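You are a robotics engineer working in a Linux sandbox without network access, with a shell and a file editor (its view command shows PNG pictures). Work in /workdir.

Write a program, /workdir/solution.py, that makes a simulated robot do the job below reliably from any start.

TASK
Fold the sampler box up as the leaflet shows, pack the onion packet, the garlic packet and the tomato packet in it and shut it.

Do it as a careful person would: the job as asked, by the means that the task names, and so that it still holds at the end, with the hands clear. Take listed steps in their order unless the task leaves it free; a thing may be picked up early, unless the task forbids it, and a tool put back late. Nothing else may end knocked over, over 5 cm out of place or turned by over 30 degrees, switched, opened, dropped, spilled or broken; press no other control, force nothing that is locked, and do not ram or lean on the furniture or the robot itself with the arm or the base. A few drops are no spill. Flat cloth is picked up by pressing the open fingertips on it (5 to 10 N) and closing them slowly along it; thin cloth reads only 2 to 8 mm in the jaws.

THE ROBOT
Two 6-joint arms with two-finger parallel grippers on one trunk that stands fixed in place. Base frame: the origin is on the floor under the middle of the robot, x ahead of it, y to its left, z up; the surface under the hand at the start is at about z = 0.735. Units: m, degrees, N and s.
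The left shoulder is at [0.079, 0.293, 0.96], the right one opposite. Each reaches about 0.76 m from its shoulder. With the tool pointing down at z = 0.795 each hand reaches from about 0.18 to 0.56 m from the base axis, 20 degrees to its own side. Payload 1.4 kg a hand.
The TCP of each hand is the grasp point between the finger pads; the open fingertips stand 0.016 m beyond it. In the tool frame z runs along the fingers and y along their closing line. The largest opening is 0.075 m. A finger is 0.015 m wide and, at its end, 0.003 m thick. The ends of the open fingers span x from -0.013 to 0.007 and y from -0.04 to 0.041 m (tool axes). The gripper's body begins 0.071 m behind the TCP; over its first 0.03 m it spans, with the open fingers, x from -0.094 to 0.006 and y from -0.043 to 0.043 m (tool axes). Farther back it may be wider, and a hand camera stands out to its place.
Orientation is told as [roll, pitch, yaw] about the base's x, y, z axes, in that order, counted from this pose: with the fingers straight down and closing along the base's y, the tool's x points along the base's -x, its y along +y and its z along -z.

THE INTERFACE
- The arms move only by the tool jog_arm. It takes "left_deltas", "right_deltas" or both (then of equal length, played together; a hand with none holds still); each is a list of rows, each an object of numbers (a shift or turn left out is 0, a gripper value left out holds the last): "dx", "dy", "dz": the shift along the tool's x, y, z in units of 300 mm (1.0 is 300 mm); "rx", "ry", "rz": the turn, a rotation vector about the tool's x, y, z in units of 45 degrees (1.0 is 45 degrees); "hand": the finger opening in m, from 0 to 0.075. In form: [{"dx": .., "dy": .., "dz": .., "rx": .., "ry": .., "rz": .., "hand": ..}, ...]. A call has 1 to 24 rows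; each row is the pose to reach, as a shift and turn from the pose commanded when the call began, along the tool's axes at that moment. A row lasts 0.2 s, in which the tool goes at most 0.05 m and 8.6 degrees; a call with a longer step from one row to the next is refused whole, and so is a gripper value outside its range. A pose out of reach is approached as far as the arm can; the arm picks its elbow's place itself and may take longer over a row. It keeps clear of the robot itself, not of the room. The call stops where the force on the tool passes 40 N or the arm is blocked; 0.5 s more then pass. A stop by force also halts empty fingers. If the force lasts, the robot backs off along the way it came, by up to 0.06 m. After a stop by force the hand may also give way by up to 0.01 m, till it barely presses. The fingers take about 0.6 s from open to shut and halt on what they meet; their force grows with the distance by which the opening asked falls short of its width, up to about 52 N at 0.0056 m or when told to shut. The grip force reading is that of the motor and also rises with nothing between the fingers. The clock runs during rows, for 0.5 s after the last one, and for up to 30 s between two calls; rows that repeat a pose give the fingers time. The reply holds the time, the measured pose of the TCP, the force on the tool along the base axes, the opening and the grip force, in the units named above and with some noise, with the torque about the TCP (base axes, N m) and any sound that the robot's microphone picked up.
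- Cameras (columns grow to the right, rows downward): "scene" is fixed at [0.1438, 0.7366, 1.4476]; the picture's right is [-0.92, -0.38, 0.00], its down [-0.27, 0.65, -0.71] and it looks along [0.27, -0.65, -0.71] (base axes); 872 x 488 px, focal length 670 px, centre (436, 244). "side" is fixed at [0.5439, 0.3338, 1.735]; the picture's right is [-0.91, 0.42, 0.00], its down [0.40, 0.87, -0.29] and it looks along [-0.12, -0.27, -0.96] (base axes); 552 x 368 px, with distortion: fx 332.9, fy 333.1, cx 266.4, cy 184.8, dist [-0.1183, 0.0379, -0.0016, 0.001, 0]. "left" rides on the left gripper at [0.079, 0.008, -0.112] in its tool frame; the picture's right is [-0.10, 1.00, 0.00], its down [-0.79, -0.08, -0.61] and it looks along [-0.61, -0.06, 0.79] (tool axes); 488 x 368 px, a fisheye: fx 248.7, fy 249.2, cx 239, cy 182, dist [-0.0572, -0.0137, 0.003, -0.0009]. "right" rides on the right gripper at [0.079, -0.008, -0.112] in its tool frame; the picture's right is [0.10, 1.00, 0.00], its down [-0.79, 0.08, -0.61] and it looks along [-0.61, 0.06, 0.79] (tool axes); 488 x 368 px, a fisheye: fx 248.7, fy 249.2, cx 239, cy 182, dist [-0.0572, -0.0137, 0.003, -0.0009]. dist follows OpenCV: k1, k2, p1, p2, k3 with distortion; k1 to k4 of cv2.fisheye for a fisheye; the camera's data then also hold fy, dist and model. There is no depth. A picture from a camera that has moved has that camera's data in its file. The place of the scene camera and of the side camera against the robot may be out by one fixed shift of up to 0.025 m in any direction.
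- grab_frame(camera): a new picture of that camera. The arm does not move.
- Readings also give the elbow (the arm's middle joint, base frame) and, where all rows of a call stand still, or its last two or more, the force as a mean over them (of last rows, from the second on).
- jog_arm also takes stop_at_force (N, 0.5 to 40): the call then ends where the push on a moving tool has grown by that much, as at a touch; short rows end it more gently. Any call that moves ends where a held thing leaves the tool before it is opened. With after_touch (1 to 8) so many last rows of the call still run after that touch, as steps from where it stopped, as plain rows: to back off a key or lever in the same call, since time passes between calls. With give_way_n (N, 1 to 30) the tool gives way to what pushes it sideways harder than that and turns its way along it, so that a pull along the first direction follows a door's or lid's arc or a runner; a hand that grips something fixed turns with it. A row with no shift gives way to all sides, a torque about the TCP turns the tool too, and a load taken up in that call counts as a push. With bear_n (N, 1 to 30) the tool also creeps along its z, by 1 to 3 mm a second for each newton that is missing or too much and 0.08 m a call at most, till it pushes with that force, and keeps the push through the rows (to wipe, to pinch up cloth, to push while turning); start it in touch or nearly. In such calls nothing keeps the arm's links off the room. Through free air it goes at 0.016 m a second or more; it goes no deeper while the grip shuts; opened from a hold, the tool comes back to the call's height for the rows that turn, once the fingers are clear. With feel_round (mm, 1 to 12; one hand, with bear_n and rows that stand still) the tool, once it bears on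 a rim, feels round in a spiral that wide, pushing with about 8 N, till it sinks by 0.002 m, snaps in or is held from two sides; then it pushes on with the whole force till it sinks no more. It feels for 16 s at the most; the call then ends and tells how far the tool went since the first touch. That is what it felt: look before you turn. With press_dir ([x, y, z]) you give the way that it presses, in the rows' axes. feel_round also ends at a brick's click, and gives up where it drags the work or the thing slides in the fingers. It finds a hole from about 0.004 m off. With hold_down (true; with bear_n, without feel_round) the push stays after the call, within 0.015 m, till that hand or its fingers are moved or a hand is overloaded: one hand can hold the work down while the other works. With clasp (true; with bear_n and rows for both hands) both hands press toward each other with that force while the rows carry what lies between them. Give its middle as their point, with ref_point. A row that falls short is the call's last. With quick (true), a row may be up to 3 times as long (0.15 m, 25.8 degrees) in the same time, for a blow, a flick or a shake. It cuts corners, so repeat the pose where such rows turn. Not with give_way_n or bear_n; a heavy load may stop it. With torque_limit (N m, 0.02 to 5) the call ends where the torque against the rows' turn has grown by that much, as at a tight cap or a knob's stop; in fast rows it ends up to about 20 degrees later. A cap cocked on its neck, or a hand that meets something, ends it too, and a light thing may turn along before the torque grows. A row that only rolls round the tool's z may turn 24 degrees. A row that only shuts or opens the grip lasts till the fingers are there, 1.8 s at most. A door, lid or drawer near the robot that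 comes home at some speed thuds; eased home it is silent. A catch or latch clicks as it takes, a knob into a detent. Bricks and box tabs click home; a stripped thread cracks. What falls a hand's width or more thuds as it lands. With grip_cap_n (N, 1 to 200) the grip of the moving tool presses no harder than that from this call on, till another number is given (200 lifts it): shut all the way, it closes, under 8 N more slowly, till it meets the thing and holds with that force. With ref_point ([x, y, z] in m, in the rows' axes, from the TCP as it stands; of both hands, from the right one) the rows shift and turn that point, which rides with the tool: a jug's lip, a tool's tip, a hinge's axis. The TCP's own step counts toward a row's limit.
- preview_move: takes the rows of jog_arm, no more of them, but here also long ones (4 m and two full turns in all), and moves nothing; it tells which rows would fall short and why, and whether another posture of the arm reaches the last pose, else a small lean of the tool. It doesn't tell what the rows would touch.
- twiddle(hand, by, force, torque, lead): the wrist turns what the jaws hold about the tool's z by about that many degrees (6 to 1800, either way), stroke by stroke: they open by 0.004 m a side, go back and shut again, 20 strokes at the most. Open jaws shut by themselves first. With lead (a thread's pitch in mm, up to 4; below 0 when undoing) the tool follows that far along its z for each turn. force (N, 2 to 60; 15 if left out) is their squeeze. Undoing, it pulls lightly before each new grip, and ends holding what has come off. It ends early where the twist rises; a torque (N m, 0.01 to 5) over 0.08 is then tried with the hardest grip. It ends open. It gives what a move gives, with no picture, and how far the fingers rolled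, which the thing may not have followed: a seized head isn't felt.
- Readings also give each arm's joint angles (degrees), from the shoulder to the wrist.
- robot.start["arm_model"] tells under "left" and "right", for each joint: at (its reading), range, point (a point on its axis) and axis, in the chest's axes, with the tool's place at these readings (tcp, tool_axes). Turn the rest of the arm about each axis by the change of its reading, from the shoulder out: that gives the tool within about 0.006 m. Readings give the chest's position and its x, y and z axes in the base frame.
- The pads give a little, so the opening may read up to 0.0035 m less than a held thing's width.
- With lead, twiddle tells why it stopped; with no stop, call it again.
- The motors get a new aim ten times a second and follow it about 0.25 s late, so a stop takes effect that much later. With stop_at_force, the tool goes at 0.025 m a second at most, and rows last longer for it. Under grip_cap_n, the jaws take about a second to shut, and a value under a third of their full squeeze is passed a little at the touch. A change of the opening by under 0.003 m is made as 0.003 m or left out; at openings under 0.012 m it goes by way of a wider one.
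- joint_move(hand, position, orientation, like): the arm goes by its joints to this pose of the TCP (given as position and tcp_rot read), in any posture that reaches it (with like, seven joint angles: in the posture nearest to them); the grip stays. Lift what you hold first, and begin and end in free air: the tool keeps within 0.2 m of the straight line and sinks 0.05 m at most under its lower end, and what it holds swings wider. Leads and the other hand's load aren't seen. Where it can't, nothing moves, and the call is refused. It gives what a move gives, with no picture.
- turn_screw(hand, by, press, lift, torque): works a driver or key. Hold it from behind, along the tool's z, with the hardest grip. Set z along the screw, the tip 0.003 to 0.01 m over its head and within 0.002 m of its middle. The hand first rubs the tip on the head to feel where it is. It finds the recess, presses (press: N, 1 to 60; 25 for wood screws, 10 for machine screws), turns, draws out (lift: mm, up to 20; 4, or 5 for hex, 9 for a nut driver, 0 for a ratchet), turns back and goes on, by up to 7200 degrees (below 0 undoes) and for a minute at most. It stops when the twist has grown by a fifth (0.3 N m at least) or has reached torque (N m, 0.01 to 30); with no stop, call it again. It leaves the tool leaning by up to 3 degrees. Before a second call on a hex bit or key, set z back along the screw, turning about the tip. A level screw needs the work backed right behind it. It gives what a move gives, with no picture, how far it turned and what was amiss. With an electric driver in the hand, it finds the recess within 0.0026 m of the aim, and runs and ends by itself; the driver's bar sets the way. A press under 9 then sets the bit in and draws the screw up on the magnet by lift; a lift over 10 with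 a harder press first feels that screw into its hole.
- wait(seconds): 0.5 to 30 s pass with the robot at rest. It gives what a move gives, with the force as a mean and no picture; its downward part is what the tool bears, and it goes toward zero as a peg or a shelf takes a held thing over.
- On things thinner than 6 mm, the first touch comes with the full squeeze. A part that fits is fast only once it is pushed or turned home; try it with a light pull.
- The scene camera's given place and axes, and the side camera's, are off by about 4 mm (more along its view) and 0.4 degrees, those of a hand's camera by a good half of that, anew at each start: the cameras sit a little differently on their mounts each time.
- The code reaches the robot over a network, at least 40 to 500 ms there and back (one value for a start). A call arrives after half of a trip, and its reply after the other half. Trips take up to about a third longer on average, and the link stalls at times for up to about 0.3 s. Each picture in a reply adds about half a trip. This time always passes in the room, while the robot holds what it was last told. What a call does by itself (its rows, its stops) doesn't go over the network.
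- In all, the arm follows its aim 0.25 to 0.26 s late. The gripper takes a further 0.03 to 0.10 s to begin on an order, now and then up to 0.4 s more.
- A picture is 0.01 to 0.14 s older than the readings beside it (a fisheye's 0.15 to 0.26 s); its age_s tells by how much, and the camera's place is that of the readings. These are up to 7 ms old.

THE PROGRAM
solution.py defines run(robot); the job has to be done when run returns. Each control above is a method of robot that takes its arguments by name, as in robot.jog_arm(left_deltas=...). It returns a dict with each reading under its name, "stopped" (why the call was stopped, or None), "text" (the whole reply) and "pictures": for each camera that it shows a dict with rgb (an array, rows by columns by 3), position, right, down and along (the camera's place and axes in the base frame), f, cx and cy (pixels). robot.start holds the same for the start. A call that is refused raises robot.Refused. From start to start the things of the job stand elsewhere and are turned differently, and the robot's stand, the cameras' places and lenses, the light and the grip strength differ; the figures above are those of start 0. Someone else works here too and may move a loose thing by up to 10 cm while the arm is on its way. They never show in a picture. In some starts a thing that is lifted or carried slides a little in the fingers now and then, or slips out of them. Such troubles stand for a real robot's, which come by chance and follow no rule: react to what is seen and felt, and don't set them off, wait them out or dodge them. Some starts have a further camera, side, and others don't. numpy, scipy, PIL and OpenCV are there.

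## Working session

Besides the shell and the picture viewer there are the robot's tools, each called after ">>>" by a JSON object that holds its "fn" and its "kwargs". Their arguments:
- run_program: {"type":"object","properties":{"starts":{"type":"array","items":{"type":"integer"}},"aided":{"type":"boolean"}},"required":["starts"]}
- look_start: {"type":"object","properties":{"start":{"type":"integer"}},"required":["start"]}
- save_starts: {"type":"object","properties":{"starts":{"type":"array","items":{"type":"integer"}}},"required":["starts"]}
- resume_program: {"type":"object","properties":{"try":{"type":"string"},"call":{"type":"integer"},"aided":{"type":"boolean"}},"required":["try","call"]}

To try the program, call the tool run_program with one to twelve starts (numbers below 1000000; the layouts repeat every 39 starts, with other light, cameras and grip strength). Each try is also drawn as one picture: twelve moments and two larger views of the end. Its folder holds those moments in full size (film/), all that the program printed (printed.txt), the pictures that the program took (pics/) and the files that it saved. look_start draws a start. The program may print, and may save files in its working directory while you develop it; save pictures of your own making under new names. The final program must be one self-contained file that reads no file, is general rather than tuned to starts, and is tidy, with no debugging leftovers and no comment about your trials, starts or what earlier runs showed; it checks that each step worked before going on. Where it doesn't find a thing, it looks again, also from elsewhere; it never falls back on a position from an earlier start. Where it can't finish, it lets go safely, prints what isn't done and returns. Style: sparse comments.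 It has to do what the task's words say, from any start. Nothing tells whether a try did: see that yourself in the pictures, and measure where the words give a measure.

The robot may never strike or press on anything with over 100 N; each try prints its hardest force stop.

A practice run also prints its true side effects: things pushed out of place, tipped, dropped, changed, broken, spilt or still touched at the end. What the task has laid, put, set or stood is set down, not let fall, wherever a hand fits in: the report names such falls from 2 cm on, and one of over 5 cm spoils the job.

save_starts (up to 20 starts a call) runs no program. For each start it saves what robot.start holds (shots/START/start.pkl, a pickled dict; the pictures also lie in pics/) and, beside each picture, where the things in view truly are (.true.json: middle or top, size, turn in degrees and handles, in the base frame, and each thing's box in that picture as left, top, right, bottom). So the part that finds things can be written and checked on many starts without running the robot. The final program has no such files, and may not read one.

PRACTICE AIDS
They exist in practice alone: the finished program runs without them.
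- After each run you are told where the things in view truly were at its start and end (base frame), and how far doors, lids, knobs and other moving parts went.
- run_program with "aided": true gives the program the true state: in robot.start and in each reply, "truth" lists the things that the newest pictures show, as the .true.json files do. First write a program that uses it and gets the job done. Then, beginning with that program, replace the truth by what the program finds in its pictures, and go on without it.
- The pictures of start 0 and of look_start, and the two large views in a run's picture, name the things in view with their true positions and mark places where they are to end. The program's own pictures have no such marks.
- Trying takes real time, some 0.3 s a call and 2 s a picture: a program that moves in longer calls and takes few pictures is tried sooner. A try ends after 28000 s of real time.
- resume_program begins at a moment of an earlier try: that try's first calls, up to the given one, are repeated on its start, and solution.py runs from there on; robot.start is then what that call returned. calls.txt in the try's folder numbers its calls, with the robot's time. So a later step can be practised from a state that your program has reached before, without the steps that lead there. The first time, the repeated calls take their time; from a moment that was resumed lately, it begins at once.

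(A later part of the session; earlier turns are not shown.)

>>> {"fn": "resume_program", "kwargs": {"try": "088_start39", "call": 1983, "aided": true}}

```text
start 39: the program ran to its end; ended at 3072 s after 57 calls; force stops 0; side effects: none; picture: runs/089_start39/film.png
truly, at the start (base frame, m): sampler box middle [0.281, 0.179, 0.736], turned -93.0 degrees; onion packet middle [0.278, -0.117, 0.751], turned 18.0 degrees; sampler box inside top [0.283, 0.179, 0.738], turned -93.0 degrees; garlic packet middle [0.36, -0.085, 0.751], turned 21.0 degrees; tomato packet middle [0.442, -0.053, 0.751], turned 24.0 degrees; packet tray middle [0.36, -0.085, 0.74], turned -69.0 degrees; sampler box back wall middle [0.374, 0.174, 0.736], turned to -0.0 degrees (shut 90.0, open 0.0); sampler box left side middle [0.288, 0.299, 0.736], turned to 0.0 degrees (shut 90.0, open 0.0); sampler box left back ear middle [0.38, 0.293, 0.736], turned to 0.0 degrees (shut 90.0, open 0.0); sampler box front wall middle [0.188, 0.184, 0.736], turned to -0.0 degrees (shut 90.0, open 0.0); sampler box lid middle [0.461, 0.169, 0.736], turned to -0.0 degrees (shut 90.0, open 0.0); sampler box left lid wing middle [0.47, 0.278, 0.736], turned to 0.0 degrees (shut 90.0, open 0.0); sampler box left front ear middle [0.193, 0.304, 0.736], turned to -0.0 degrees (shut 90.0, open 0.0); sampler box wall top middle [0.161, 0.186, 0.736], turned to -0.0 degrees (shut 90.0, open 0.0); sampler box right back ear middle [0.366, 0.054, 0.736], turned to 0.0 degrees (shut 90.0, open 0.0); sampler box right side middle [0.274, 0.059, 0.736], turned to 0.0 degrees (shut 90.0, open 0.0)
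truly, at the end (base frame, m): sampler box middle [0.406, 0.081, 0.736], turned 18.0 degrees; onion packet middle [0.34, 0.073, 0.748], turned 20.0 degrees; sampler box inside top [0.405, 0.082, 0.738], turned 18.0 degrees; garlic packet middle [0.457, 0.114, 0.748], turned 21.0 degrees; tomato packet middle [0.399, 0.089, 0.748], turned 18.0 degrees; sampler box lid flap middle [0.389, 0.133, 0.906], turned to 56.0 degrees (shut 90.0, open 0.0); sampler box lid middle [0.379, 0.162, 0.836], turned to 49.6 degrees (shut 90.0, open 0.0); sampler box left lid wing middle [0.295, 0.115, 0.836], turned to 83.9 degrees (shut 90.0, open 0.0); sampler box right lid wing middle [0.472, 0.173, 0.836], turned to 91.2 degrees (shut 90.0, open 0.0); sampler box left back ear middle [0.318, 0.122, 0.76], turned to 88.4 degrees (shut 90.0, open 0.0); sampler box back wall middle [0.38, 0.16, 0.755], turned to 51.9 degrees (shut 90.0, open 0.0); sampler box left side middle [0.314, 0.05, 0.76], turned to 89.1 degrees (shut 90.0, open 0.0); sampler box left front ear middle [0.362, -0.003, 0.76], turned to 89.6 degrees (shut 90.0, open 0.0); sampler box right back ear middle [0.452, 0.166, 0.76], turned to 87.3 degrees (shut 90.0, open 0.0); sampler box wall top middle [0.426, 0.018, 0.784], turned to 87.9 degrees (shut 90.0, open 0.0); packet tray middle [0.361, -0.085, 0.74], turned -69.0 degrees
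truly, parts that move: sampler box back wall turns from 90 (shut) to 0 (open) degrees: -0 at the start, -3.1 to 90.6 on the way, 51.9 at the end; sampler box left side turns from 90 (shut) to 0 (open) degrees: 0 at the start, 0 to 135.3 on the way, 89.1 at the end; sampler box left back ear turns from 90 (shut) to 0 (open) degrees: 0 at the start, -1.3 to 165.5 on the way, 88.4 at the end; sampler box front wall turns from 90 (shut) to 0 (open) degrees: -0 at the start, -2 to 92.9 on the way, 89.4 at the end; sampler box lid turns from 90 (shut) to 0 (open) degrees: -0 at the start, -0.8 to 86.8 on the way, 49.6 at the end; sampler box left lid wing turns from 90 (shut) to 0 (open) degrees: 0 at the start, 0 to 148.5 on the way, 83.9 at the end; sampler box left front ear turns from 90 (shut) to 0 (open) degrees: -0 at the start, -1.2 to 121.7 on the way, 89.6 at the end; sampler box wall top turns from 90 (shut) to 0 (open) degrees: -0 at the start, -0.4 to 116.4 on the way, 87.9 at the end
```

```bash
cd /workdir/dev; cat ../runs/089_start39/log.txt | cut -c1-170; ls ../runs/089_start39/pics | head -50 | tr '\n' ' '; cat mont.py
```

```text
mark r t 2984.3
> lid left z 0,-34,-94 x -100,0,0 hold 3,-79,31 err -15,6,0 t 2990.1 cpu 0.4
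   jaw 75.0/75.0 g0 e -1,1,-1 F 0,0,2 x 0 lag 7 
   jaw 75.0/75.0 g0 e -2,-1,2 F 0,1,6 x 0 lag 13 RB90 B91 L45
   jaw 75.0/75.0 g0 e -3,-2,1 F -5,4,5 x 0 lag 13 RB90 B90 L59 LW87
   jaw 66.3/66.0 g0 e -2,0,-1 F -1,1,-1 x 0,0 lag 8 RB90 B90 L60 LW87 aid e -2,3,1 box 12,-5,0 0
   jaw 66.4/66.0 g0 e -2,-1,-1 F 1,3,-1 x 0,0 lag 15 RB90 B90 L63 LW87 P111 aid e 0,4,2 box 12,-4,0 0
   jaw 66.4/66.0 g1 e -1,-1,-1 F 0,3,-1 x 0,-4 lag 14 RB90 B90 L63 LW87 P103 aid e 3,4,5 box 12,-4,0 0
   jaw 63.6/63.0 g1 e -1,-1,9 F -1,9,16 x 5,-4 lag 42 RB90 B91 L62 LW87? P104 aid e 5,-1,5 box 15,-12,0 0
   jaw 75.0/75.0 g2 e -1,-2,1 F -4,2,10 x 0,0 lag 39 B87 L87 LW88 P44 aid e -3,-3,-5 box 12,-24,0 0
   jaw 74.6/75.0 g0 e 3,-2,2 F 1,0,-4 x 0,0 lag 9 LB88 B64 L56 P56 aid e -3,-3,-5 box 12,-47,0 0
  = B54/52 L48/50 P54/56 | off: LW98/84 | 406,81,18 err -14,13,0 tilt 0 cpu 6.6
! no way to get at the lid LS89 RS90? LB88 RB87 LF90 RF90? F89? T88 I91? B52 L50 LW84 RW91 P56 t 3043.9
  = B51/52 L50/50 P53/56 | off: LW98/84 | 406,81,18 err -9,3,0 tilt 0 cpu 6.2
LS89 RS89? LB88 RB87 LF90 RF90? F89? T88 I91? B52 L50 LW84 RW91 P56
2063_left.json 2063_left.png 2064_scene.json 2064_scene.png 2069_right.json 2069_right.png 2070_scene.json 2070_scene.png 2073_right.json 2073_right.png 2074_scene.json 2074_scene.png 2076_right.json 2076_right.png 2077_scene.json 2077_scene.png 2079_right.json 2079_right.png 2080_scene.json 2080_scene.png 2082_right.json 2082_right.png 2083_scene.json 2083_scene.png 2088_right.json 2088_right.png 2089_scene.json 2089_scene.png 2094_right.json 2094_right.png 2095_scene.json 2095_scene.png 2098_right.json 2098_right.png 2099_scene.json 2099_scene.png 2101_right.json 2101_right.png 2102_scene.json 2102_scene.png 2104_left.json 2104_left.png 2105_right.json 2105_right.png 2108_left.json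 2108_left.png 2109_right.json 2109_right.png 2112_left.json 2112_left.png import sys,cv2,numpy as np,glob
# usage: mont.py cols scale files...
cols=int(sys.argv[1]);s=float(sys.argv[2]);ims=[cv2.imread(f) for f in sys.argv[3:]]
H=int(368*s);ims=[cv2.resize(i,(int(i.shape[1]*H/i.shape[0]),H),interpolation=cv2.INTER_AREA if H<i.shape[0] else cv2.INTER_CUBIC) for i in ims]
for i,f in zip(ims,sys.argv[3:]): cv2.putText(i,f.split('/')[-1][:-4],(4,14),0,.5,(0,255,255),1)
rows=[np.hstack(ims[i:i+cols]) for i in range(0,len(ims),cols)];W=max(r.shape[1] for r in rows)
cv2.imwrite('/workdir/pics/r.png',np.vstack([np.pad(r,((0,0),(0,W-r.shape[1]),(0,0))) for r in rows]))
```

```bash
cd /workdir/dev; ls; wc -l [a-g]_*.py devlib.py; ls ../runs | tail -20
```

```text
__pycache__
a_core.py
b_box.py
c_reach.py
c_table.py
conv.py
d1.txt
d2.txt
d_moves.py
devlib.py
dry.py
e_plan.py
ed.py
ev.py
ev2.py
ev3.py
ev4.py
ev5.py
f_crew.py
g_job.py
last.sh
lay.py
lays.pkl
lays.py
lg.sh
m0.py
mk.sh
mont.py
mt.py
off.py
off2.py
old
p1.py
pk.py
s11_a.py
s11_back.py
s11_bears.py
s11_click.py
s11_ears.py
s11_flap.py
s11_inner.py
s11_lift.py
s11_pack.py
s11_roll.py
s11_sides.py
s11_survey.py
s11_wings.py
s4_sides.py
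s4_survey.py
sm.py
st.py
sv.pkl
sv.py
t10.py
t11.py
t12.py
t13.py
t14.py
t15.py
t16.py
t17.py
t18.py
t19.py
t20.py
t21.py
t22.py
t23.py
t24.py
t25.py
t26.py
t27.py
t28.py
t29.py
t30.py
t31.py
t32.py
t33.py
t34.py
t35.py
t36.py
t37.py
t38.py
t39.py
t40.py
t41.py
t42.py
t43.py
t44.py
t5.py
t7.py
t8.py
t9.py
thaw.py
tl.py
tv.py
x1.py
x2.py
x3.py
x4.py
x5.py
x6.py
x7.py
x8.py
x9.py
x_roll.py
   433 a_core.py
   320 b_box.py
   105 c_reach.py
   109 c_table.py
   318 d_moves.py
   284 e_plan.py
   353 f_crew.py
   184 g_job.py
   115 devlib.py
  2221 total
081_start22
082_start22
083_start22
084_start22
085_start22
086_start22
087_start7
088_start10
088_start18
088_start21
088_start22
088_start23
088_start27
088_start28
088_start3
088_start37
088_start39
088_start7
088_start9
089_start39
```

```bash
cd /workdir/dev; cat g_job.py
```

```text
# ---------------------------------------------------------------- the job

EARS = [name for name in NAMES if 'ear' in name]
WINGS = [name for name in NAMES if 'wing' in name]
SLOTS = (-60, 60, 0)


class Job(Crew):
    def mishap(self, trouble):
        """Get clear after a stroke has broken off; unless the card merely slid off the fingers, another is tried next."""
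        if 'left the tool' not in str(trouble):
            self.setbacks.append(self.box.place)
        self.recover()

    def attempt(self, tasks, spans, tallest=()):
        """Do whichever of the tasks goes best and see what came of it. spans(name) tells what that may have moved,
        `tallest` the angles at which the card would be most in the way."""
        task = None
        try:
            task = self.prepare(tasks)
            self.perform(task)
            self.box = self.box.bent(dict(tallest))
        except Trouble as trouble:
            self.mishap(trouble)
        self.measure(spans(task.name) if task else {})

    def bend(self, goals, make, spans, tries):
        """Work on creases until each of them rests beyond its goal."""
        def lack():
            return {name: goal - self.bend_of(name) for name, goal in goals.items() if self.bend_of(name) < goal}
        self.setbacks = []
        for _ in range(tries):
            before, setbacks = lack(), len(self.setbacks)
            if not before:
                return
            self.attempt([make(name) for name in before], spans)
            if len(lack()) < len(before) or sum(lack().values()) < sum(before.values()) - 2.5:
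                self.setbacks = []
            elif len(self.setbacks) == setbacks:
                self.setbacks.append(self.box.place)
        if lack():
            raise Trouble('the %s will not stay folded' % min(lack()))

    def bend_of(self, name):
        return self.box.slope(name) if name == 'inner wall' else self.box.angles[name]

    def upward(self, name):
        return {name: (max(self.box.angles[name] - 20, -5), 112)}

    def fold_sides(self):
        self.bend({'left side': 78, 'right side': 78}, lambda name: nip_task(self.box, name, 160), self.upward, 24)

    def fold_ears(self, names=EARS, back=60):
        self.bend({name: 60 if 'front' in name else back for name in names}, lambda name: ear_task(self.box, name, 135 if 'front' in name else 170),
                  lambda name: {PANELS[name].parent: (65, 95), **self.upward(name)}, 3 * len(names) + 6)

    def lock_front(self):
        self.bend({'inner wall': 55}, lambda name: nip_task(self.box, name, 138), lambda name: self.upward('wall top'), 18)
        spans = {'left side': (65, 95), 'right side': (65, 95), 'front wall': (0, 95), 'wall top': (0, 185)}
        for _ in range(12):
            if self.box.angles['front wall'] > 78:
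                break
            if self.box.angles['front wall'] < 28:
                self.attempt([lift_task(self.box)], lambda name: {**spans, 'front wall': (0, 66), 'wall top': (0, 100)})
            else:
                self.attempt([roll_task(self.box)], lambda name: spans)
        else:
            raise Trouble('the front wall will not stay up')
        self.box = self.box.bent({**dict.fromkeys(STANDING, 90)})
        self.setbacks = []
        for _ in range(4):
            self.attempt([click_task(self.box)], lambda name: {})
            if self.rig.clicks:
                break
        self.measure({'front wall': (20, 95), 'wall top': (60, 185)})
        if self.box.angles['front wall'] < 78:
            raise Trouble('the front wall is not locked')
        self.box = self.box.bent({**dict.fromkeys(STANDING, 90)})

    def tuck_back_ears(self):
        self.fold_ears([name for name in EARS if 'back' in name], 85)

    def fold_lid_edges(self):
        self.bend({**dict.fromkeys(WINGS, 85), 'lid flap': 50}, lambda name: nip_task(self.box, name, 105 if name == 'lid flap' else 170), self.upward, 18)

    def raise_back(self):
        self.bend({'back wall': 34}, lambda name: back_task(self.box), lambda name: {'back wall': (0, 70), 'lid': (-12, 25)}, 8)

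    def take(self, name, task):
        """Grip a packet and lift it. Gives the Way at which it was gripped."""
        hand, packet = task.hands[0], self.packets[name]
        self.travel(**{hand: Way(shifted(packet @ task.take, 0.08 * EZ), 0.073), other(hand): Way(self.parks[other(hand)], 0.075)})
        cams = [self.rig.picture(hand)]
        seen = {n: find_packet(cams, n, known[:3, 3], 0.05, 0.0015, known[2, 3]) for n, known in self.packets.items()}
        found, score = seen.pop(name)
        across, along, _ = carry(inv(found), packet[:3, 3])
        if score < 0.36 or abs(across) > 0.025 or gap(found, packet)[1] > 15:
            raise Trouble('the %s packet is not where it was' % name)
        shift, jaw = straddle(found, [T for T, score in seen.values() if score > 0.45])
        way = Way(shifted(found @ task.take, shift + found[:3, 1] * (along - np.clip(along, -0.012, 0.012))), jaw)
        self.rig.move(0.08, **{hand: [way.free(0.035 * EZ)]})
        self.arms[hand].learn()
        self.rig.move(0.05, **{hand: [way]})
        way = way.but(jaw=0.052, order=0)
        self.rig.move(squeeze=10, **{hand: [way]})
        self.rig.rest(0.5)
        if not self.holds_packet(hand):
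            raise Trouble('the %s hand missed the %s packet' % (hand, name))
        self.rig.move(0.08, **{hand: [way.free(0.1 * EZ)]})
        return way

    def holds_packet(self, hand):
        return 0.044 < self.arms[hand].opening < 0.055

    def stow(self, name, misses):
        """Carry a packet to the freest place in the box; if that fails, lay it back where it came from."""
        taken = self.packed.values()
        slot = max(SLOTS, key=lambda slot: min([50] + [abs(slot - x) for x in taken]))
        tasks = pack_tasks(self, self.packets[name], slot, any(abs(slot - x) < 44 for x in taken))
        task = self.prepare(tasks[misses // 2 % max(len(tasks), 1):])
        hand, way = task.hands[0], self.take(name, task)
        self.laden = hand
        try:
            self.perform(task)
            self.packets[name] = shifted(self.box.T, self.box.T[:3, 0] * slot / 1000)
        except Trouble:
            self.rig.rest(1)
            if self.holds_packet(hand):
                self.recover()
                self.travel(**{hand: way.free(0.1 * EZ)})
                self.rig.move(0.05, **{hand: [way, way.but(jaw=0.073, order=None), Way(shifted(way.T, 0.07 * EZ), 0.073)]})
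            raise
        finally:
            self.laden = None

    def pack(self):
        for name in list(self.packets):
            self.setbacks = []
            for misses in range(9):
                self.track(name)
                if name in self.packed:
                    break
                try:
                    self.stow(name, misses)
                except Trouble as trouble:
                    self.mishap(trouble)
                self.measure({})
            else:
                raise Trouble('the %s packet is not in the box' % name)

    def shut(self):
        self.setbacks = []
        for _ in range(6):
            self.attempt([shut_task(self.box)], lambda name: {'back wall': (22, 92), 'lid': (-6, 100), 'lid flap': (0, 100)}, {'back wall': 60, 'lid': 56})
            if self.box.slope('lid') > 171:
                return
        raise Trouble('the lid will not stay shut')

    def steps(self):
        return [self.survey, self.fold_sides, self.fold_ears, self.lock_front, self.tuck_back_ears, self.fold_lid_edges, self.raise_back, self.pack, self.shut]

    def carry_out(self, step):
        """Do a step, and once more if it goes wrong. Gives what is amiss then, or None."""
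        for _ in range(2):
            try:
                return step()
            except Exception as trouble:
                amiss = trouble
                self.recover()
        return amiss


def run(robot):
    job = Job(robot)
    steps = job.steps()
    for n, step in enumerate(steps):
        amiss = job.carry_out(step)
        if amiss:
            print('Stopped: %s. Not done: %s.' % (amiss, ', '.join(left.__name__.replace('_', ' ') for left in steps[n:])))
            return
    job.recover()
    print('The box is folded, packed and shut.')
```

```bash
cd /workdir/dev; cat d_moves.py
```

```text
# ---------------------------------------------------------------- strokes
# A stroke is a list of Legs. It is laid out for a box at the origin, and begins and ends in free air.

class Leg(list):
    """Ways that are run in one go. `rest`: seconds to stay after them; `finds`: the range in which the opening must
    then lie; `unless(rig, arm)`: whether to leave them out; `firm`: press harder, by up to that many newtons, or
    softer, until the hand is where it should be."""

    def __init__(self, ways, rest=0, finds=None, unless=None, firm=0, **options):
        super().__init__(ways)
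        self.rest, self.finds, self.unless, self.firm, self.options = rest, finds, unless, firm, options


def leaning(frame, yaw, out=0, side=0):
    """Tool axes for fingers that point down a frame's z, with the hand leaning toward its y and its x."""
    turn = np.radians(yaw)
    return frame[:3, :3] @ axes([-np.tan(np.radians(side)), -np.tan(np.radians(out)), -1], [np.cos(turn), np.sin(turn), 0])


def tipped(R, point, local=TIP):
    return pose(R, point - R @ local)


def standing(R, point, jaw=0.0):
    """Tool pose with the fingertips over a point and the lowest of them at its height."""
    T = tipped(R, point)
    return shifted(T, EZ * (point[2] - carry(T, skin(jaw))[..., 2].min(-1))[..., None])


def touching(R, point, direction, jaw=0.0, finger=0):
    """Tool pose at which a fingertip, or both, coming along a direction meet a point."""
    tips = skin(jaw, finger)[skin(jaw, finger)[:, 2] > 0.01] @ R.T
    weights = np.exp((tips @ direction - (tips @ direction).max()) / 0.0005)
    return pose(R, point - weights @ tips / weights.sum())


def fingertip(jaw, finger):
    return TIP + EY * finger * jaw / 2


class Nip:
    """One fingertip stands on the card behind a crease while the other finger draws the panel up toward it."""

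    def __init__(self, box, name, R, spot, stand):
        self.box, self.name, self.R, self.stand = box, name, R, stand
        self.C = box.crease(name)
        self.finger, self.foot = -int(np.sign(R[:, 1] @ self.C[:3, 1])), carry(self.C, [spot, -stand, HALF])

    def way(self, jaw, lean, angle, down, inward=0, lift=0, **more):
        jaw = round(min(jaw, 0.075), 4)
        tip = fingertip(jaw, self.finger)
        T = tipped(rot(self.C[:3, 0], lean) @ self.R, self.foot, tip)
        T[2, 3] += self.foot[2] - carry(T, skin(jaw, self.finger))[:, 2].min()
        force = -down * EZ - inward * self.C[:3, 1]
        return Way(T, jaw, force, self.box.bent({self.name: angle}), tip, torque=self.C[:3, 0] * lift * jaw, **more)

    def stroke(self, lean, lift, legs):
        angle, last, tip = self.box.angles[self.name], legs[-1][-1], fingertip(0.075, self.finger)
        touch = self.way(0.075, lean, angle, 3, 0, 0.4 * lift, speed=0.015)
        opened = Way(tipped(last.T[:3, :3], carry(last.T, last.at), tip), 0.075, -6 * EZ, last.box, tip)
        return [Leg([touch.free(0.014 * EZ)], speed=0.1), Leg([touch, self.way(0.075, lean, angle, 14, 0, 1.5 * lift)], speed=0.08), *legs,
                Leg([opened, touch.but(torque=0, speed=None), touch.free(0.014 * EZ)], speed=0.1, turn=50, squeeze=200)]


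def break_crease(box, name, R, spot):
    """A lying panel is caught by its edge, and rises as the hand leans over."""
    depth, long = PANELS[name].depth, name in ('lid flap', 'inner wall')
    nip, ways = Nip(box, name, R, spot, 0.066 - depth), []
    catch = [nip.way(0.066, -2.6, 0, 14, 2, -5, order=0.057), nip.way(0.066, -2.6, 0, 22, 5, -4, order=0.054)]
    for angle, share in ((5, 0.6), (15, 1), (25, 0.8), (35, 0.3), (43, 0.1)):
        x, z = nip.stand + depth * np.cos(np.radians(angle)), depth * np.sin(np.radians(angle)) - 2 * HALF
        ways.append(nip.way(np.hypot(x, z), np.degrees(np.arctan2(z, x)), angle, 21 - angle / 12, 5, share * (7 if long else 4.5), order=0.054))
    return nip.stroke(-2.3, -3.3, [Leg(catch, squeeze=15 if long else 12, closing=0.015), Leg(ways, turn=18)])


def fold_over(box, name, R, spot, top, lean=0.66):
    """The pad gets behind a raised panel, and the closing jaws lay it over unless its edge would jam on the pad."""
    depth, rest, long = PANELS[name].depth, np.radians(box.angles[name]), name in ('lid flap', 'inner wall')
    first = np.interp(box.angles[name], [35, 80], [-0.04, 0.25])
    stand = min(0.05, (0.069 - depth * np.cos(rest - first)) / np.cos(first))
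    last = np.arcsin(min(lean, 0.62 * depth / stand))
    nip, grasp, ways = Nip(box, name, R, spot, stand), depth * np.sin(rest - first) - stand * np.sin(first), []
    for lean in np.linspace(first, last, 5):
        across = np.arcsin(min(0.9, (grasp + stand * np.sin(lean)) / depth))
        jaw = stand * np.cos(lean) + depth * np.cos(across)
        ways.append(nip.way(jaw, np.degrees(lean), np.degrees(lean + across), 18, 2.5, 1, order=jaw - 0.006))
    legs = [Leg(ways, speed=0.05, turn=20, squeeze=11 if long else 8, closing=0.03)]
    if across > 0.93:
        angle = np.radians(top)
        jaw = (HALF + stand * np.sin(angle) + 0.0035 * np.cos(angle)) / np.sin(angle - last) - 0.001
        final = nip.way(jaw, np.degrees(last), top, 17, 2.5) if stand > 0.8 * depth else ways[-1].but(order=jaw)
        legs.append(Leg([final], rest=3, squeeze=16 if long else 12, closing=0.03))
    return nip.stroke(np.degrees(first), -1.0 * (first < 0), legs)


def nips(stroke, box, name, *more):
    C = box.crease(name)
    return [((side / 40) ** 2 + abs(spot) * 3, stroke(box, name, leaning(C, yaw, 0, side), spot, *more))
            for yaw in (0, 180) for side in (0, -12, 12, -24, 24) for spot in ((0,) if 'wing' in name else (0, -0.025, 0.025))]


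def grasp(box, name, point, tilt, flip):
    """Tool pose that has a panel between the pads at a point of the blank, the fingers tilted off the panel's way down."""
    panel = PANELS[name]
    down = -(PANELS[panel.parent] if 'ear' in name else panel).out
    along = rot(EZ, tilt) @ down
    return box.frames[name] @ pose(axes(along, flip * np.cross(EZ, along)), mm(*point, 0))


def leading(ways, jaws, squeeze, back=(), **options):
    """Take a panel at the first Way, lead it through the others and then through `back`, and let go."""
    def gripping(ways):
        return [way.but(jaw=0.003, order=0) for way in ways]
    first, last = ways[0].free().but(jaw=jaws[0]), [*ways, *back][-1].free().but(jaw=jaws[1])
    return [Leg([first.free(0.04 * EZ)], speed=0.1), Leg([first]), Leg(gripping([first]), 1, (0.001, 0.014), squeeze=squeeze),
            Leg(gripping(ways[1:]), 1 if back else 0, **options), *([Leg(gripping(back))] if back else []),
            Leg([last, last, last.free(0.035 * EZ)], speed=0.1, squeeze=200)]


def twist_ear(box, name, radius, tilts, flip, top):
    side, s, f = PANELS[name].parent, np.sign(PANELS[name].hinge[0]), PANELS[name].out[1]
    ways, states = [], np.linspace((87, box.angles[name], tilts[0]), (87, top, tilts[1]), 9)
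    states[0, 0] = max(box.angles[side], 76)
    for lean, angle, tilt in states:
        bent = box.bent({side: lean, name: angle})
        ways.append(Way(grasp(bent, name, (s * 129, f * (65.7 + radius)), s * f * tilt, flip), box=bent))
    ways[0].box = box
    return leading(ways, (0.036, 0.022), 15, [w for w in ways[::-1] if w.box.angles[name] > 0.6 * top - 5])


def push_ear(box, name, R, top):
    """Closed fingers lead an ear round its crease, and back again until it is at rest."""
    side, s, f = PANELS[name].parent, np.sign(PANELS[name].hinge[0]), PANELS[name].out[1]
    finger = (skin(0) - TIP) @ R.T
    finger = finger[finger[:, 2] < 0.024]
    middle = finger[finger[:, 2] > 0.018].mean(0) * [1, 1, 0]

    def way(angle, off=0.0):
        bent = box.bent({side: np.interp(angle, [0, 60, 120], [max(box.angles[side], 80), 88, 87]), name: angle})
        F = bent.frames[name]
        point, n = carry(F, mm(s * 130, f * 101, -1.5)), unit(-F[:3, 2] * [1, 1, 0])
        point[2] = TABLE + 0.024
        return Way(tipped(R, point - middle + n * (off - ((finger - middle) @ n).min())), box=bent)
    rest = box.angles[name]
    start, end = way(rest, 0.012), way(0.6 * top - 5, 0.008)
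    return [Leg([start.free(0.035 * EZ)], speed=0.1), Leg([start]), Leg([way(a) for a in np.linspace(rest, top, 9)], 1, speed=0.05),
            Leg([way(a) for a in np.linspace(top, 0.6 * top - 5, 4)[1:-1]] + [end, end.free(0.035 * EZ)], speed=0.08)]


def lift_front(box, spot, tilt, flip, upright):
    """The raised inner wall is gripped and carried along until the front wall stands."""
    def way(front, slope, push):
        bent = box.bent({'front wall': front, 'wall top': slope - front, 'inner wall': 0})
        T, F = grasp(bent, 'inner wall', (spot, -155), tilt, flip), bent.frames['front wall']
        return Way(T, force=F[:3, 2] * push, box=bent, at=carry(inv(T) @ F, mm(spot, -116, 0)))
    start = box.angles['front wall']
    ways = [way(front, np.interp(front, [start, start + 20], [max(box.slope('inner wall'), 70), upright]), 5 * (front > start))
            for front in np.linspace(start, 90, 8)]
    return leading(ways, (0.04, 0.035), 25, [way(50, upright - 15, 0)], speed=0.05)


def hanging(box):
    return box.slope('inner wall') - box.angles['front wall'] > 80


def roll_front(box, spot, side, yaw):
    """One finger pushes the inner wall up, over and down; then the jaws close on both walls and draw the tabs down.
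    Where the inner wall already hangs over, the other finger first pushes the front wall up, and in the end the hand
    tips along the wall until its heel presses on the wall's top."""
    C = box.crease('front wall')
    finger, heel = -int(np.sign(leaning(C, yaw)[:, 1] @ C[:3, 1])), -np.sign(leaning(C, yaw)[0, 0])
    spot -= 42 * heel * hanging(box)

    def way(front, top, inner, radius, lean, jaw=None, inward=0, down=0, off=0, **more):
        bent = box.bent({'front wall': front, 'wall top': top, 'inner wall': inner})
        point = carry(bent.frames['inner wall'], mm(spot, -123 - radius, -1.5 - off))
        jaw = round(point[1] + 0.0705, 4) if jaw is None else jaw
        R, tip = rot(C[:3, 0], -lean) @ leaning(C, yaw, 0, side), fingertip(jaw, finger)
        return Way(tipped(R, point, tip), jaw, inward * EY - down * EZ, bent, tip, **more)

    def shove(front, lean, jaw=0.075):
        bent = box.bent({'front wall': front})
        R, tip = rot(C[:3, 0], -lean) @ leaning(C, yaw, 0, side), fingertip(jaw, -finger)
        return Way(tipped(R, carry(bent.frames['front wall'], mm(spot, -106, -2.5)), tip), jaw, 4 * EY, bent, tip)

    def heeled(z, force, order, tilt=31):
        T = tipped(rot(EY, heel * tilt) @ leaning(C, yaw), mm(heel * 77, -65.5, z + 11) + TABLE * EZ, HEEL)
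        return Way(T, 0.01, -force * EZ, box.bent(dict.fromkeys(NAMES, 0)), HEEL, order=order)

    def closed(rig, arm):
        return 0.004 < arm.opening < 0.012

    def clicked(rig, arm):
        return rig.clicks
    front, top, wide = box.angles['front wall'], box.slope('inner wall') - box.angles['front wall'], 0 if hanging(box) else 0.012
    over = [way(89, 92, 10, 32, 5, 0.048 + wide, 1, 6), way(89, 95, 22, 32, 3, 0.045 + wide, 0, 6), way(89, 95, 36, 32, 0, 0.045 + wide, -2, 6)]
    down = [way(89, 96, 52, 32, 0, 0.04 + wide / 2, -4, 5), way(89, 96, 60, 33, 0, 0.035, -4, 5)]
    high, middle, low = (way(90, 90, 90, radius, 0, order=0) for radius in (32, 37, 42))
    lower = [leg for w in (middle, low) for leg in (Leg([w.but(force=-13 * EZ), w], unless=closed, squeeze=7), Leg([w], 1, unless=closed, squeeze=200))]
    clear, drawn = way(90, 90, 90, 33, 0, 0.03, off=10), low.but(force=-23 * EZ)
    if hanging(box):
        start, lean = shove(front, 30).free(-0.018 * EY), np.interp(top, [80, 120], [36, 22])
        up = [shove(front, 30), shove(max(front, 70), 30), shove(89, lean), shove(89, lean, 0.055)]
        over = [w for w in over if w.box.slope('inner wall') > top + 98] or over[-1:]
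        end = [Leg([high], 0, (0.004, 0.014)), Leg([high.but(order=0.009), heeled(63, 2, 0.009, 27), heeled(57, 3, 0.009)], turn=20),
               *(Leg([heeled(57, 3, 0)] * 5 + [heeled(57, 3, order)] * 4 + [heeled(55, force, order)], 1, unless=clicked, speed=0.03)
                 for order, force in ((0.0097, 22), (0.0092, 27), (0.0095, 27))), Leg([heeled(57, 0, 0.0095)])]
        clear = heeled(57, 0, None).but(jaw=0.026)
    else:
        start = way(front, top, 0, 22, 26, 0.05, off=24)
        up = [way(front, top, 0, 22, 26, 0.05), way(max(front + 4, 62), top + 8, 2, 22, 22, 0.05, 1), way(80, max(top + 12, 50), 5, 24, 16, 0.05, 1.5, 1),
              way(88, max(top + 14, 62), 6, 28, 10, 0.055, 1.5, 3), way(89, max(top + 16, 75), 9, 32, 7, 0.06, 1.5, 4)]
        end = [Leg([drawn], 1, (0.004, 0.014), squeeze=11), Leg([low, low.but(order=0.009), high.but(order=0.009)], unless=clicked, squeeze=200),
               Leg([high], 1, unless=clicked), Leg([drawn], 1, unless=clicked, squeeze=13), Leg([low])]
    return [Leg([start.free(0.04 * EZ)], speed=0.1), Leg([start]), Leg(up, speed=0.04), Leg(over, firm=4, speed=0.04),
            Leg(down, firm=4, speed=0.04), Leg([way(90, 96, 60, 33, 0, None, -1, 1, order=0)], 1, speed=0.03, squeeze=14, closing=0.03),
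            Leg([high], 0.5, speed=0.03, squeeze=28), Leg([high] * 4, 1, squeeze=200), *lower, *end,
            Leg([clear, clear, clear.free(0.045 * EZ)], speed=0.1, squeeze=200)]


def press(box, R, point, force):
    way = Way(standing(R, point + TABLE * EZ), box=box)
    return [Leg([way.free(0.015 * EZ)], speed=0.1), Leg([way.but(force=-3 * EZ, speed=0.015)]), Leg([way.but(force=-force * EZ)], 0.5),
            Leg([way, way.free(0.02 * EZ)])]


def lift_lid(box, name, top, tilts, flip):
    """The lid is lifted by a wing, and the back wall with it."""
    s, ways = np.sign(PANELS[name].hinge[0]), []
    for angle, tilt in np.linspace((box.angles['back wall'], tilts[0]), (top, tilts[1]), 10):
        bent = box.bent({'back wall': angle})
        ways.append(Way(grasp(bent, name, (s * 120, 193), s * tilt, flip), force=2 * bent.frames['lid'][:3, 2], box=bent))
    return leading(ways, (0.04, 0.035), 15, [w.free() for w in ways[::-1] if w.box.angles['back wall'] > 0.55 * top - 9])


def behind_lid(box, R, spot, back, lid, push=0.0, off=0.0, jaw=0.0, **more):
    """The foremost finger bears on the lid from behind: on its far edge, and farther down its face as it leans over."""
    bent, finger = box.bent({'back wall': back, 'lid': lid}), -int(np.sign(R[1, 1])) if jaw else 0
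    F, P, tip = bent.frames['lid'], skin(jaw, finger) @ R.T, fingertip(jaw, finger)
    if back + lid > 80:
        point = carry(F, mm(spot, np.interp(back + lid, [105, 145] if lid < 40 else [100, 128], [209, 175]), -1.5) - off * EZ)
        return Way(touching(R, point, F[:3, 2], jaw, finger), jaw, push * F[:3, 2], bent, tip, **more)
    edge = carry(F, mm(spot, 244, -1.5))
    T = tipped(R, edge, tip)
    T[1:3, 3] = edge[1] + off - P[P[:, 2] < P[:, 2].min() + 0.035, 1].min(), max(edge[2] - 0.035, TABLE + 0.01) - P[:, 2].min()
    return Way(T, jaw, -push * EY, bent, tip, **more)


def push_back(box, R, spot):
    """Closed fingers push the lid on until the back wall stands."""
    back, lid = box.angles['back wall'], box.angles['lid']
    start, end = behind_lid(box, R, spot, back, lid, off=0.036), behind_lid(box, R, spot, 42, 5, off=0.025)
    return [Leg([start.free(0.045 * EZ)], speed=0.1), Leg([start]),
            Leg([behind_lid(box, R, spot, b, l, 2) for b, l in np.linspace((back, lid), (90, 16), 8)], 1.5, speed=0.05),
            Leg([behind_lid(box, R, spot, b, 8) for b in (80, 66, 52)] + [end, end.free(0.045 * EZ)])]


def drag(box, R, point, shifts):
    """The card follows a pressing fingertip by about four fifths of its way."""
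    first = Way(standing(R, point + TABLE * EZ), box=box)
    ways = [Way(shifted(first.T, d / 0.8), 0, 4 * unit(shifts[-1]) - 13 * EZ, Box(shifted(box.T, d), box.angles)) for d in shifts[1:]]
    return [Leg([first.free(0.015 * EZ)], speed=0.1), Leg([first.but(force=-3 * EZ, speed=0.015), first.but(force=-13 * EZ)]),
            Leg(ways, speed=0.05), Leg([ways[-1].free(), ways[-1].free(0.02 * EZ)])]


def taking(yaw, tilt, skew=0, side=0):
    """Tool pose on a packet, in axes at the middle of its underside with x across it."""
    return standing(rot(EZ, skew) @ rot(EY, side) @ rot(EX, tilt) @ leaning(np.eye(4), yaw), mm(0, 0, 3 - abs(side) / 4), 0.052)


def lay_packet(box, grip, yaw, slot, stacked):
    """The outer packets go down on the floor; the middle one as far as the fingers can follow it between them."""
    def way(x, z):
        return Way(pose(rot(EY, -slot / 7) @ rot(EZ, yaw), mm(x, 8, 3 + z) + TABLE * EZ) @ grip, 0.052, box=box, order=0)
    entry, depth = 0.85 * slot, 19 if stacked else 3 if abs(slot) > 30 else 9
    loose = way(slot, depth + 2).but(jaw=0.056, order=None)
    return [Leg([way(entry, 58)], speed=0.08), Leg([way(entry, 25)]), Leg([way(slot, max(14, depth)), way(slot, depth)], speed=0.03),
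            Leg([loose, loose, loose.free(mm(-slot / 12, 0, 48))], speed=0.04)]


def shut_lid(box, spot, side, yaw):
    """One hand lays the lid over, its other finger behind the back wall, and in the end presses it down.
    The second hand backs the box at first; then it bears on the flap and leads it in behind the front wall."""
    back, lid, flap = (box.angles[name] for name in ('back wall', 'lid', 'lid flap'))
    leans = [20, 36, 42, 36, 24] if lid < 30 else [45, 58, 49, 34, 24]

    def way(back, lid, push, aid=None, jaw=0.075, off=0.0):
        R = leaning(np.eye(4), yaw, np.interp(back + lid, [100, 130, 140, 160, 180], leans), side)
        way = behind_lid(box.bent({'lid flap': 95} if lid > 65 else {}), R, spot, back, lid, push, off, jaw, aid=aid)
        return way.but(force=way.force - 0.85 * aid[2][1] * EY) if aid else way

    def at(y, z):
        return mm(0, y, z) + TABLE * EZ, EY, np.zeros(3)

    def on_flap(lid, flap, push, off=0.0):
        F = box.bent({'back wall': 88, 'lid': lid, 'lid flap': flap}).frames['lid flap']
        return carry(F, mm(0, 273, -1.5 - off)), F[:3, 2], push * F[:3, 2]

    def holding(*aids):
        return [way(88, 64, 2.5, aid, 0.066) for aid in aids]
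    if lid < 30:
        over = [way(b, l, 1.5) for b, l in np.linspace((back, lid), (88, max(lid, 2)), 4)] + [way(88, l, 2.5) for l in (12, 24, 36, 50) if l > lid]
        held = way(88, 64, 3)
    else:
        over = [way(b, l, 1.5) for b, l in np.linspace((back, lid), (max(back, 69), 59), 3)]
        over += [way(b, 58, 0, jaw=0.066).but(force=-5 * EY) for b in (74, 82, 90) if b > back]
        held = way(88, 64, 3, jaw=0.066)
    start, inside, away = way(back, lid, 0, off=0.024 if lid < 30 else 0.016), on_flap(80, 104, 4), at(-100, 72)
    last = way(90, 90, 0, away)
    return [Leg([start.free(0.05 * EZ)], speed=0.1), Leg([start]), Leg(over, speed=0.05), Leg([held], firm=3, speed=0.04),
            Leg(holding(at(-104, 50), at(-104, 100), on_flap(63, flap, 0, 8)), speed=0.1),
            Leg(holding(on_flap(64, flap, 0.5), on_flap(65, flap + 12, 2), on_flap(66, 92, 3.5), on_flap(67, 108, 4)), firm=5, speed=0.03),
            Leg(holding(on_flap(73, 108, 4), inside), firm=5, speed=0.02),
            Leg([way(88, 72, 2, inside, 0.064), way(88, 80, 7, inside, 0.063)], firm=5, speed=0.03),
            Leg([way(88, 82, 7, at(-68, 58), 0.063), way(88, 86, 7, away), way(88, 92, 9, away)], 1, speed=0.03),
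            Leg([last, last.but(T=shifted(last.T, mm(0, 20, 35)))], speed=0.03)]
```

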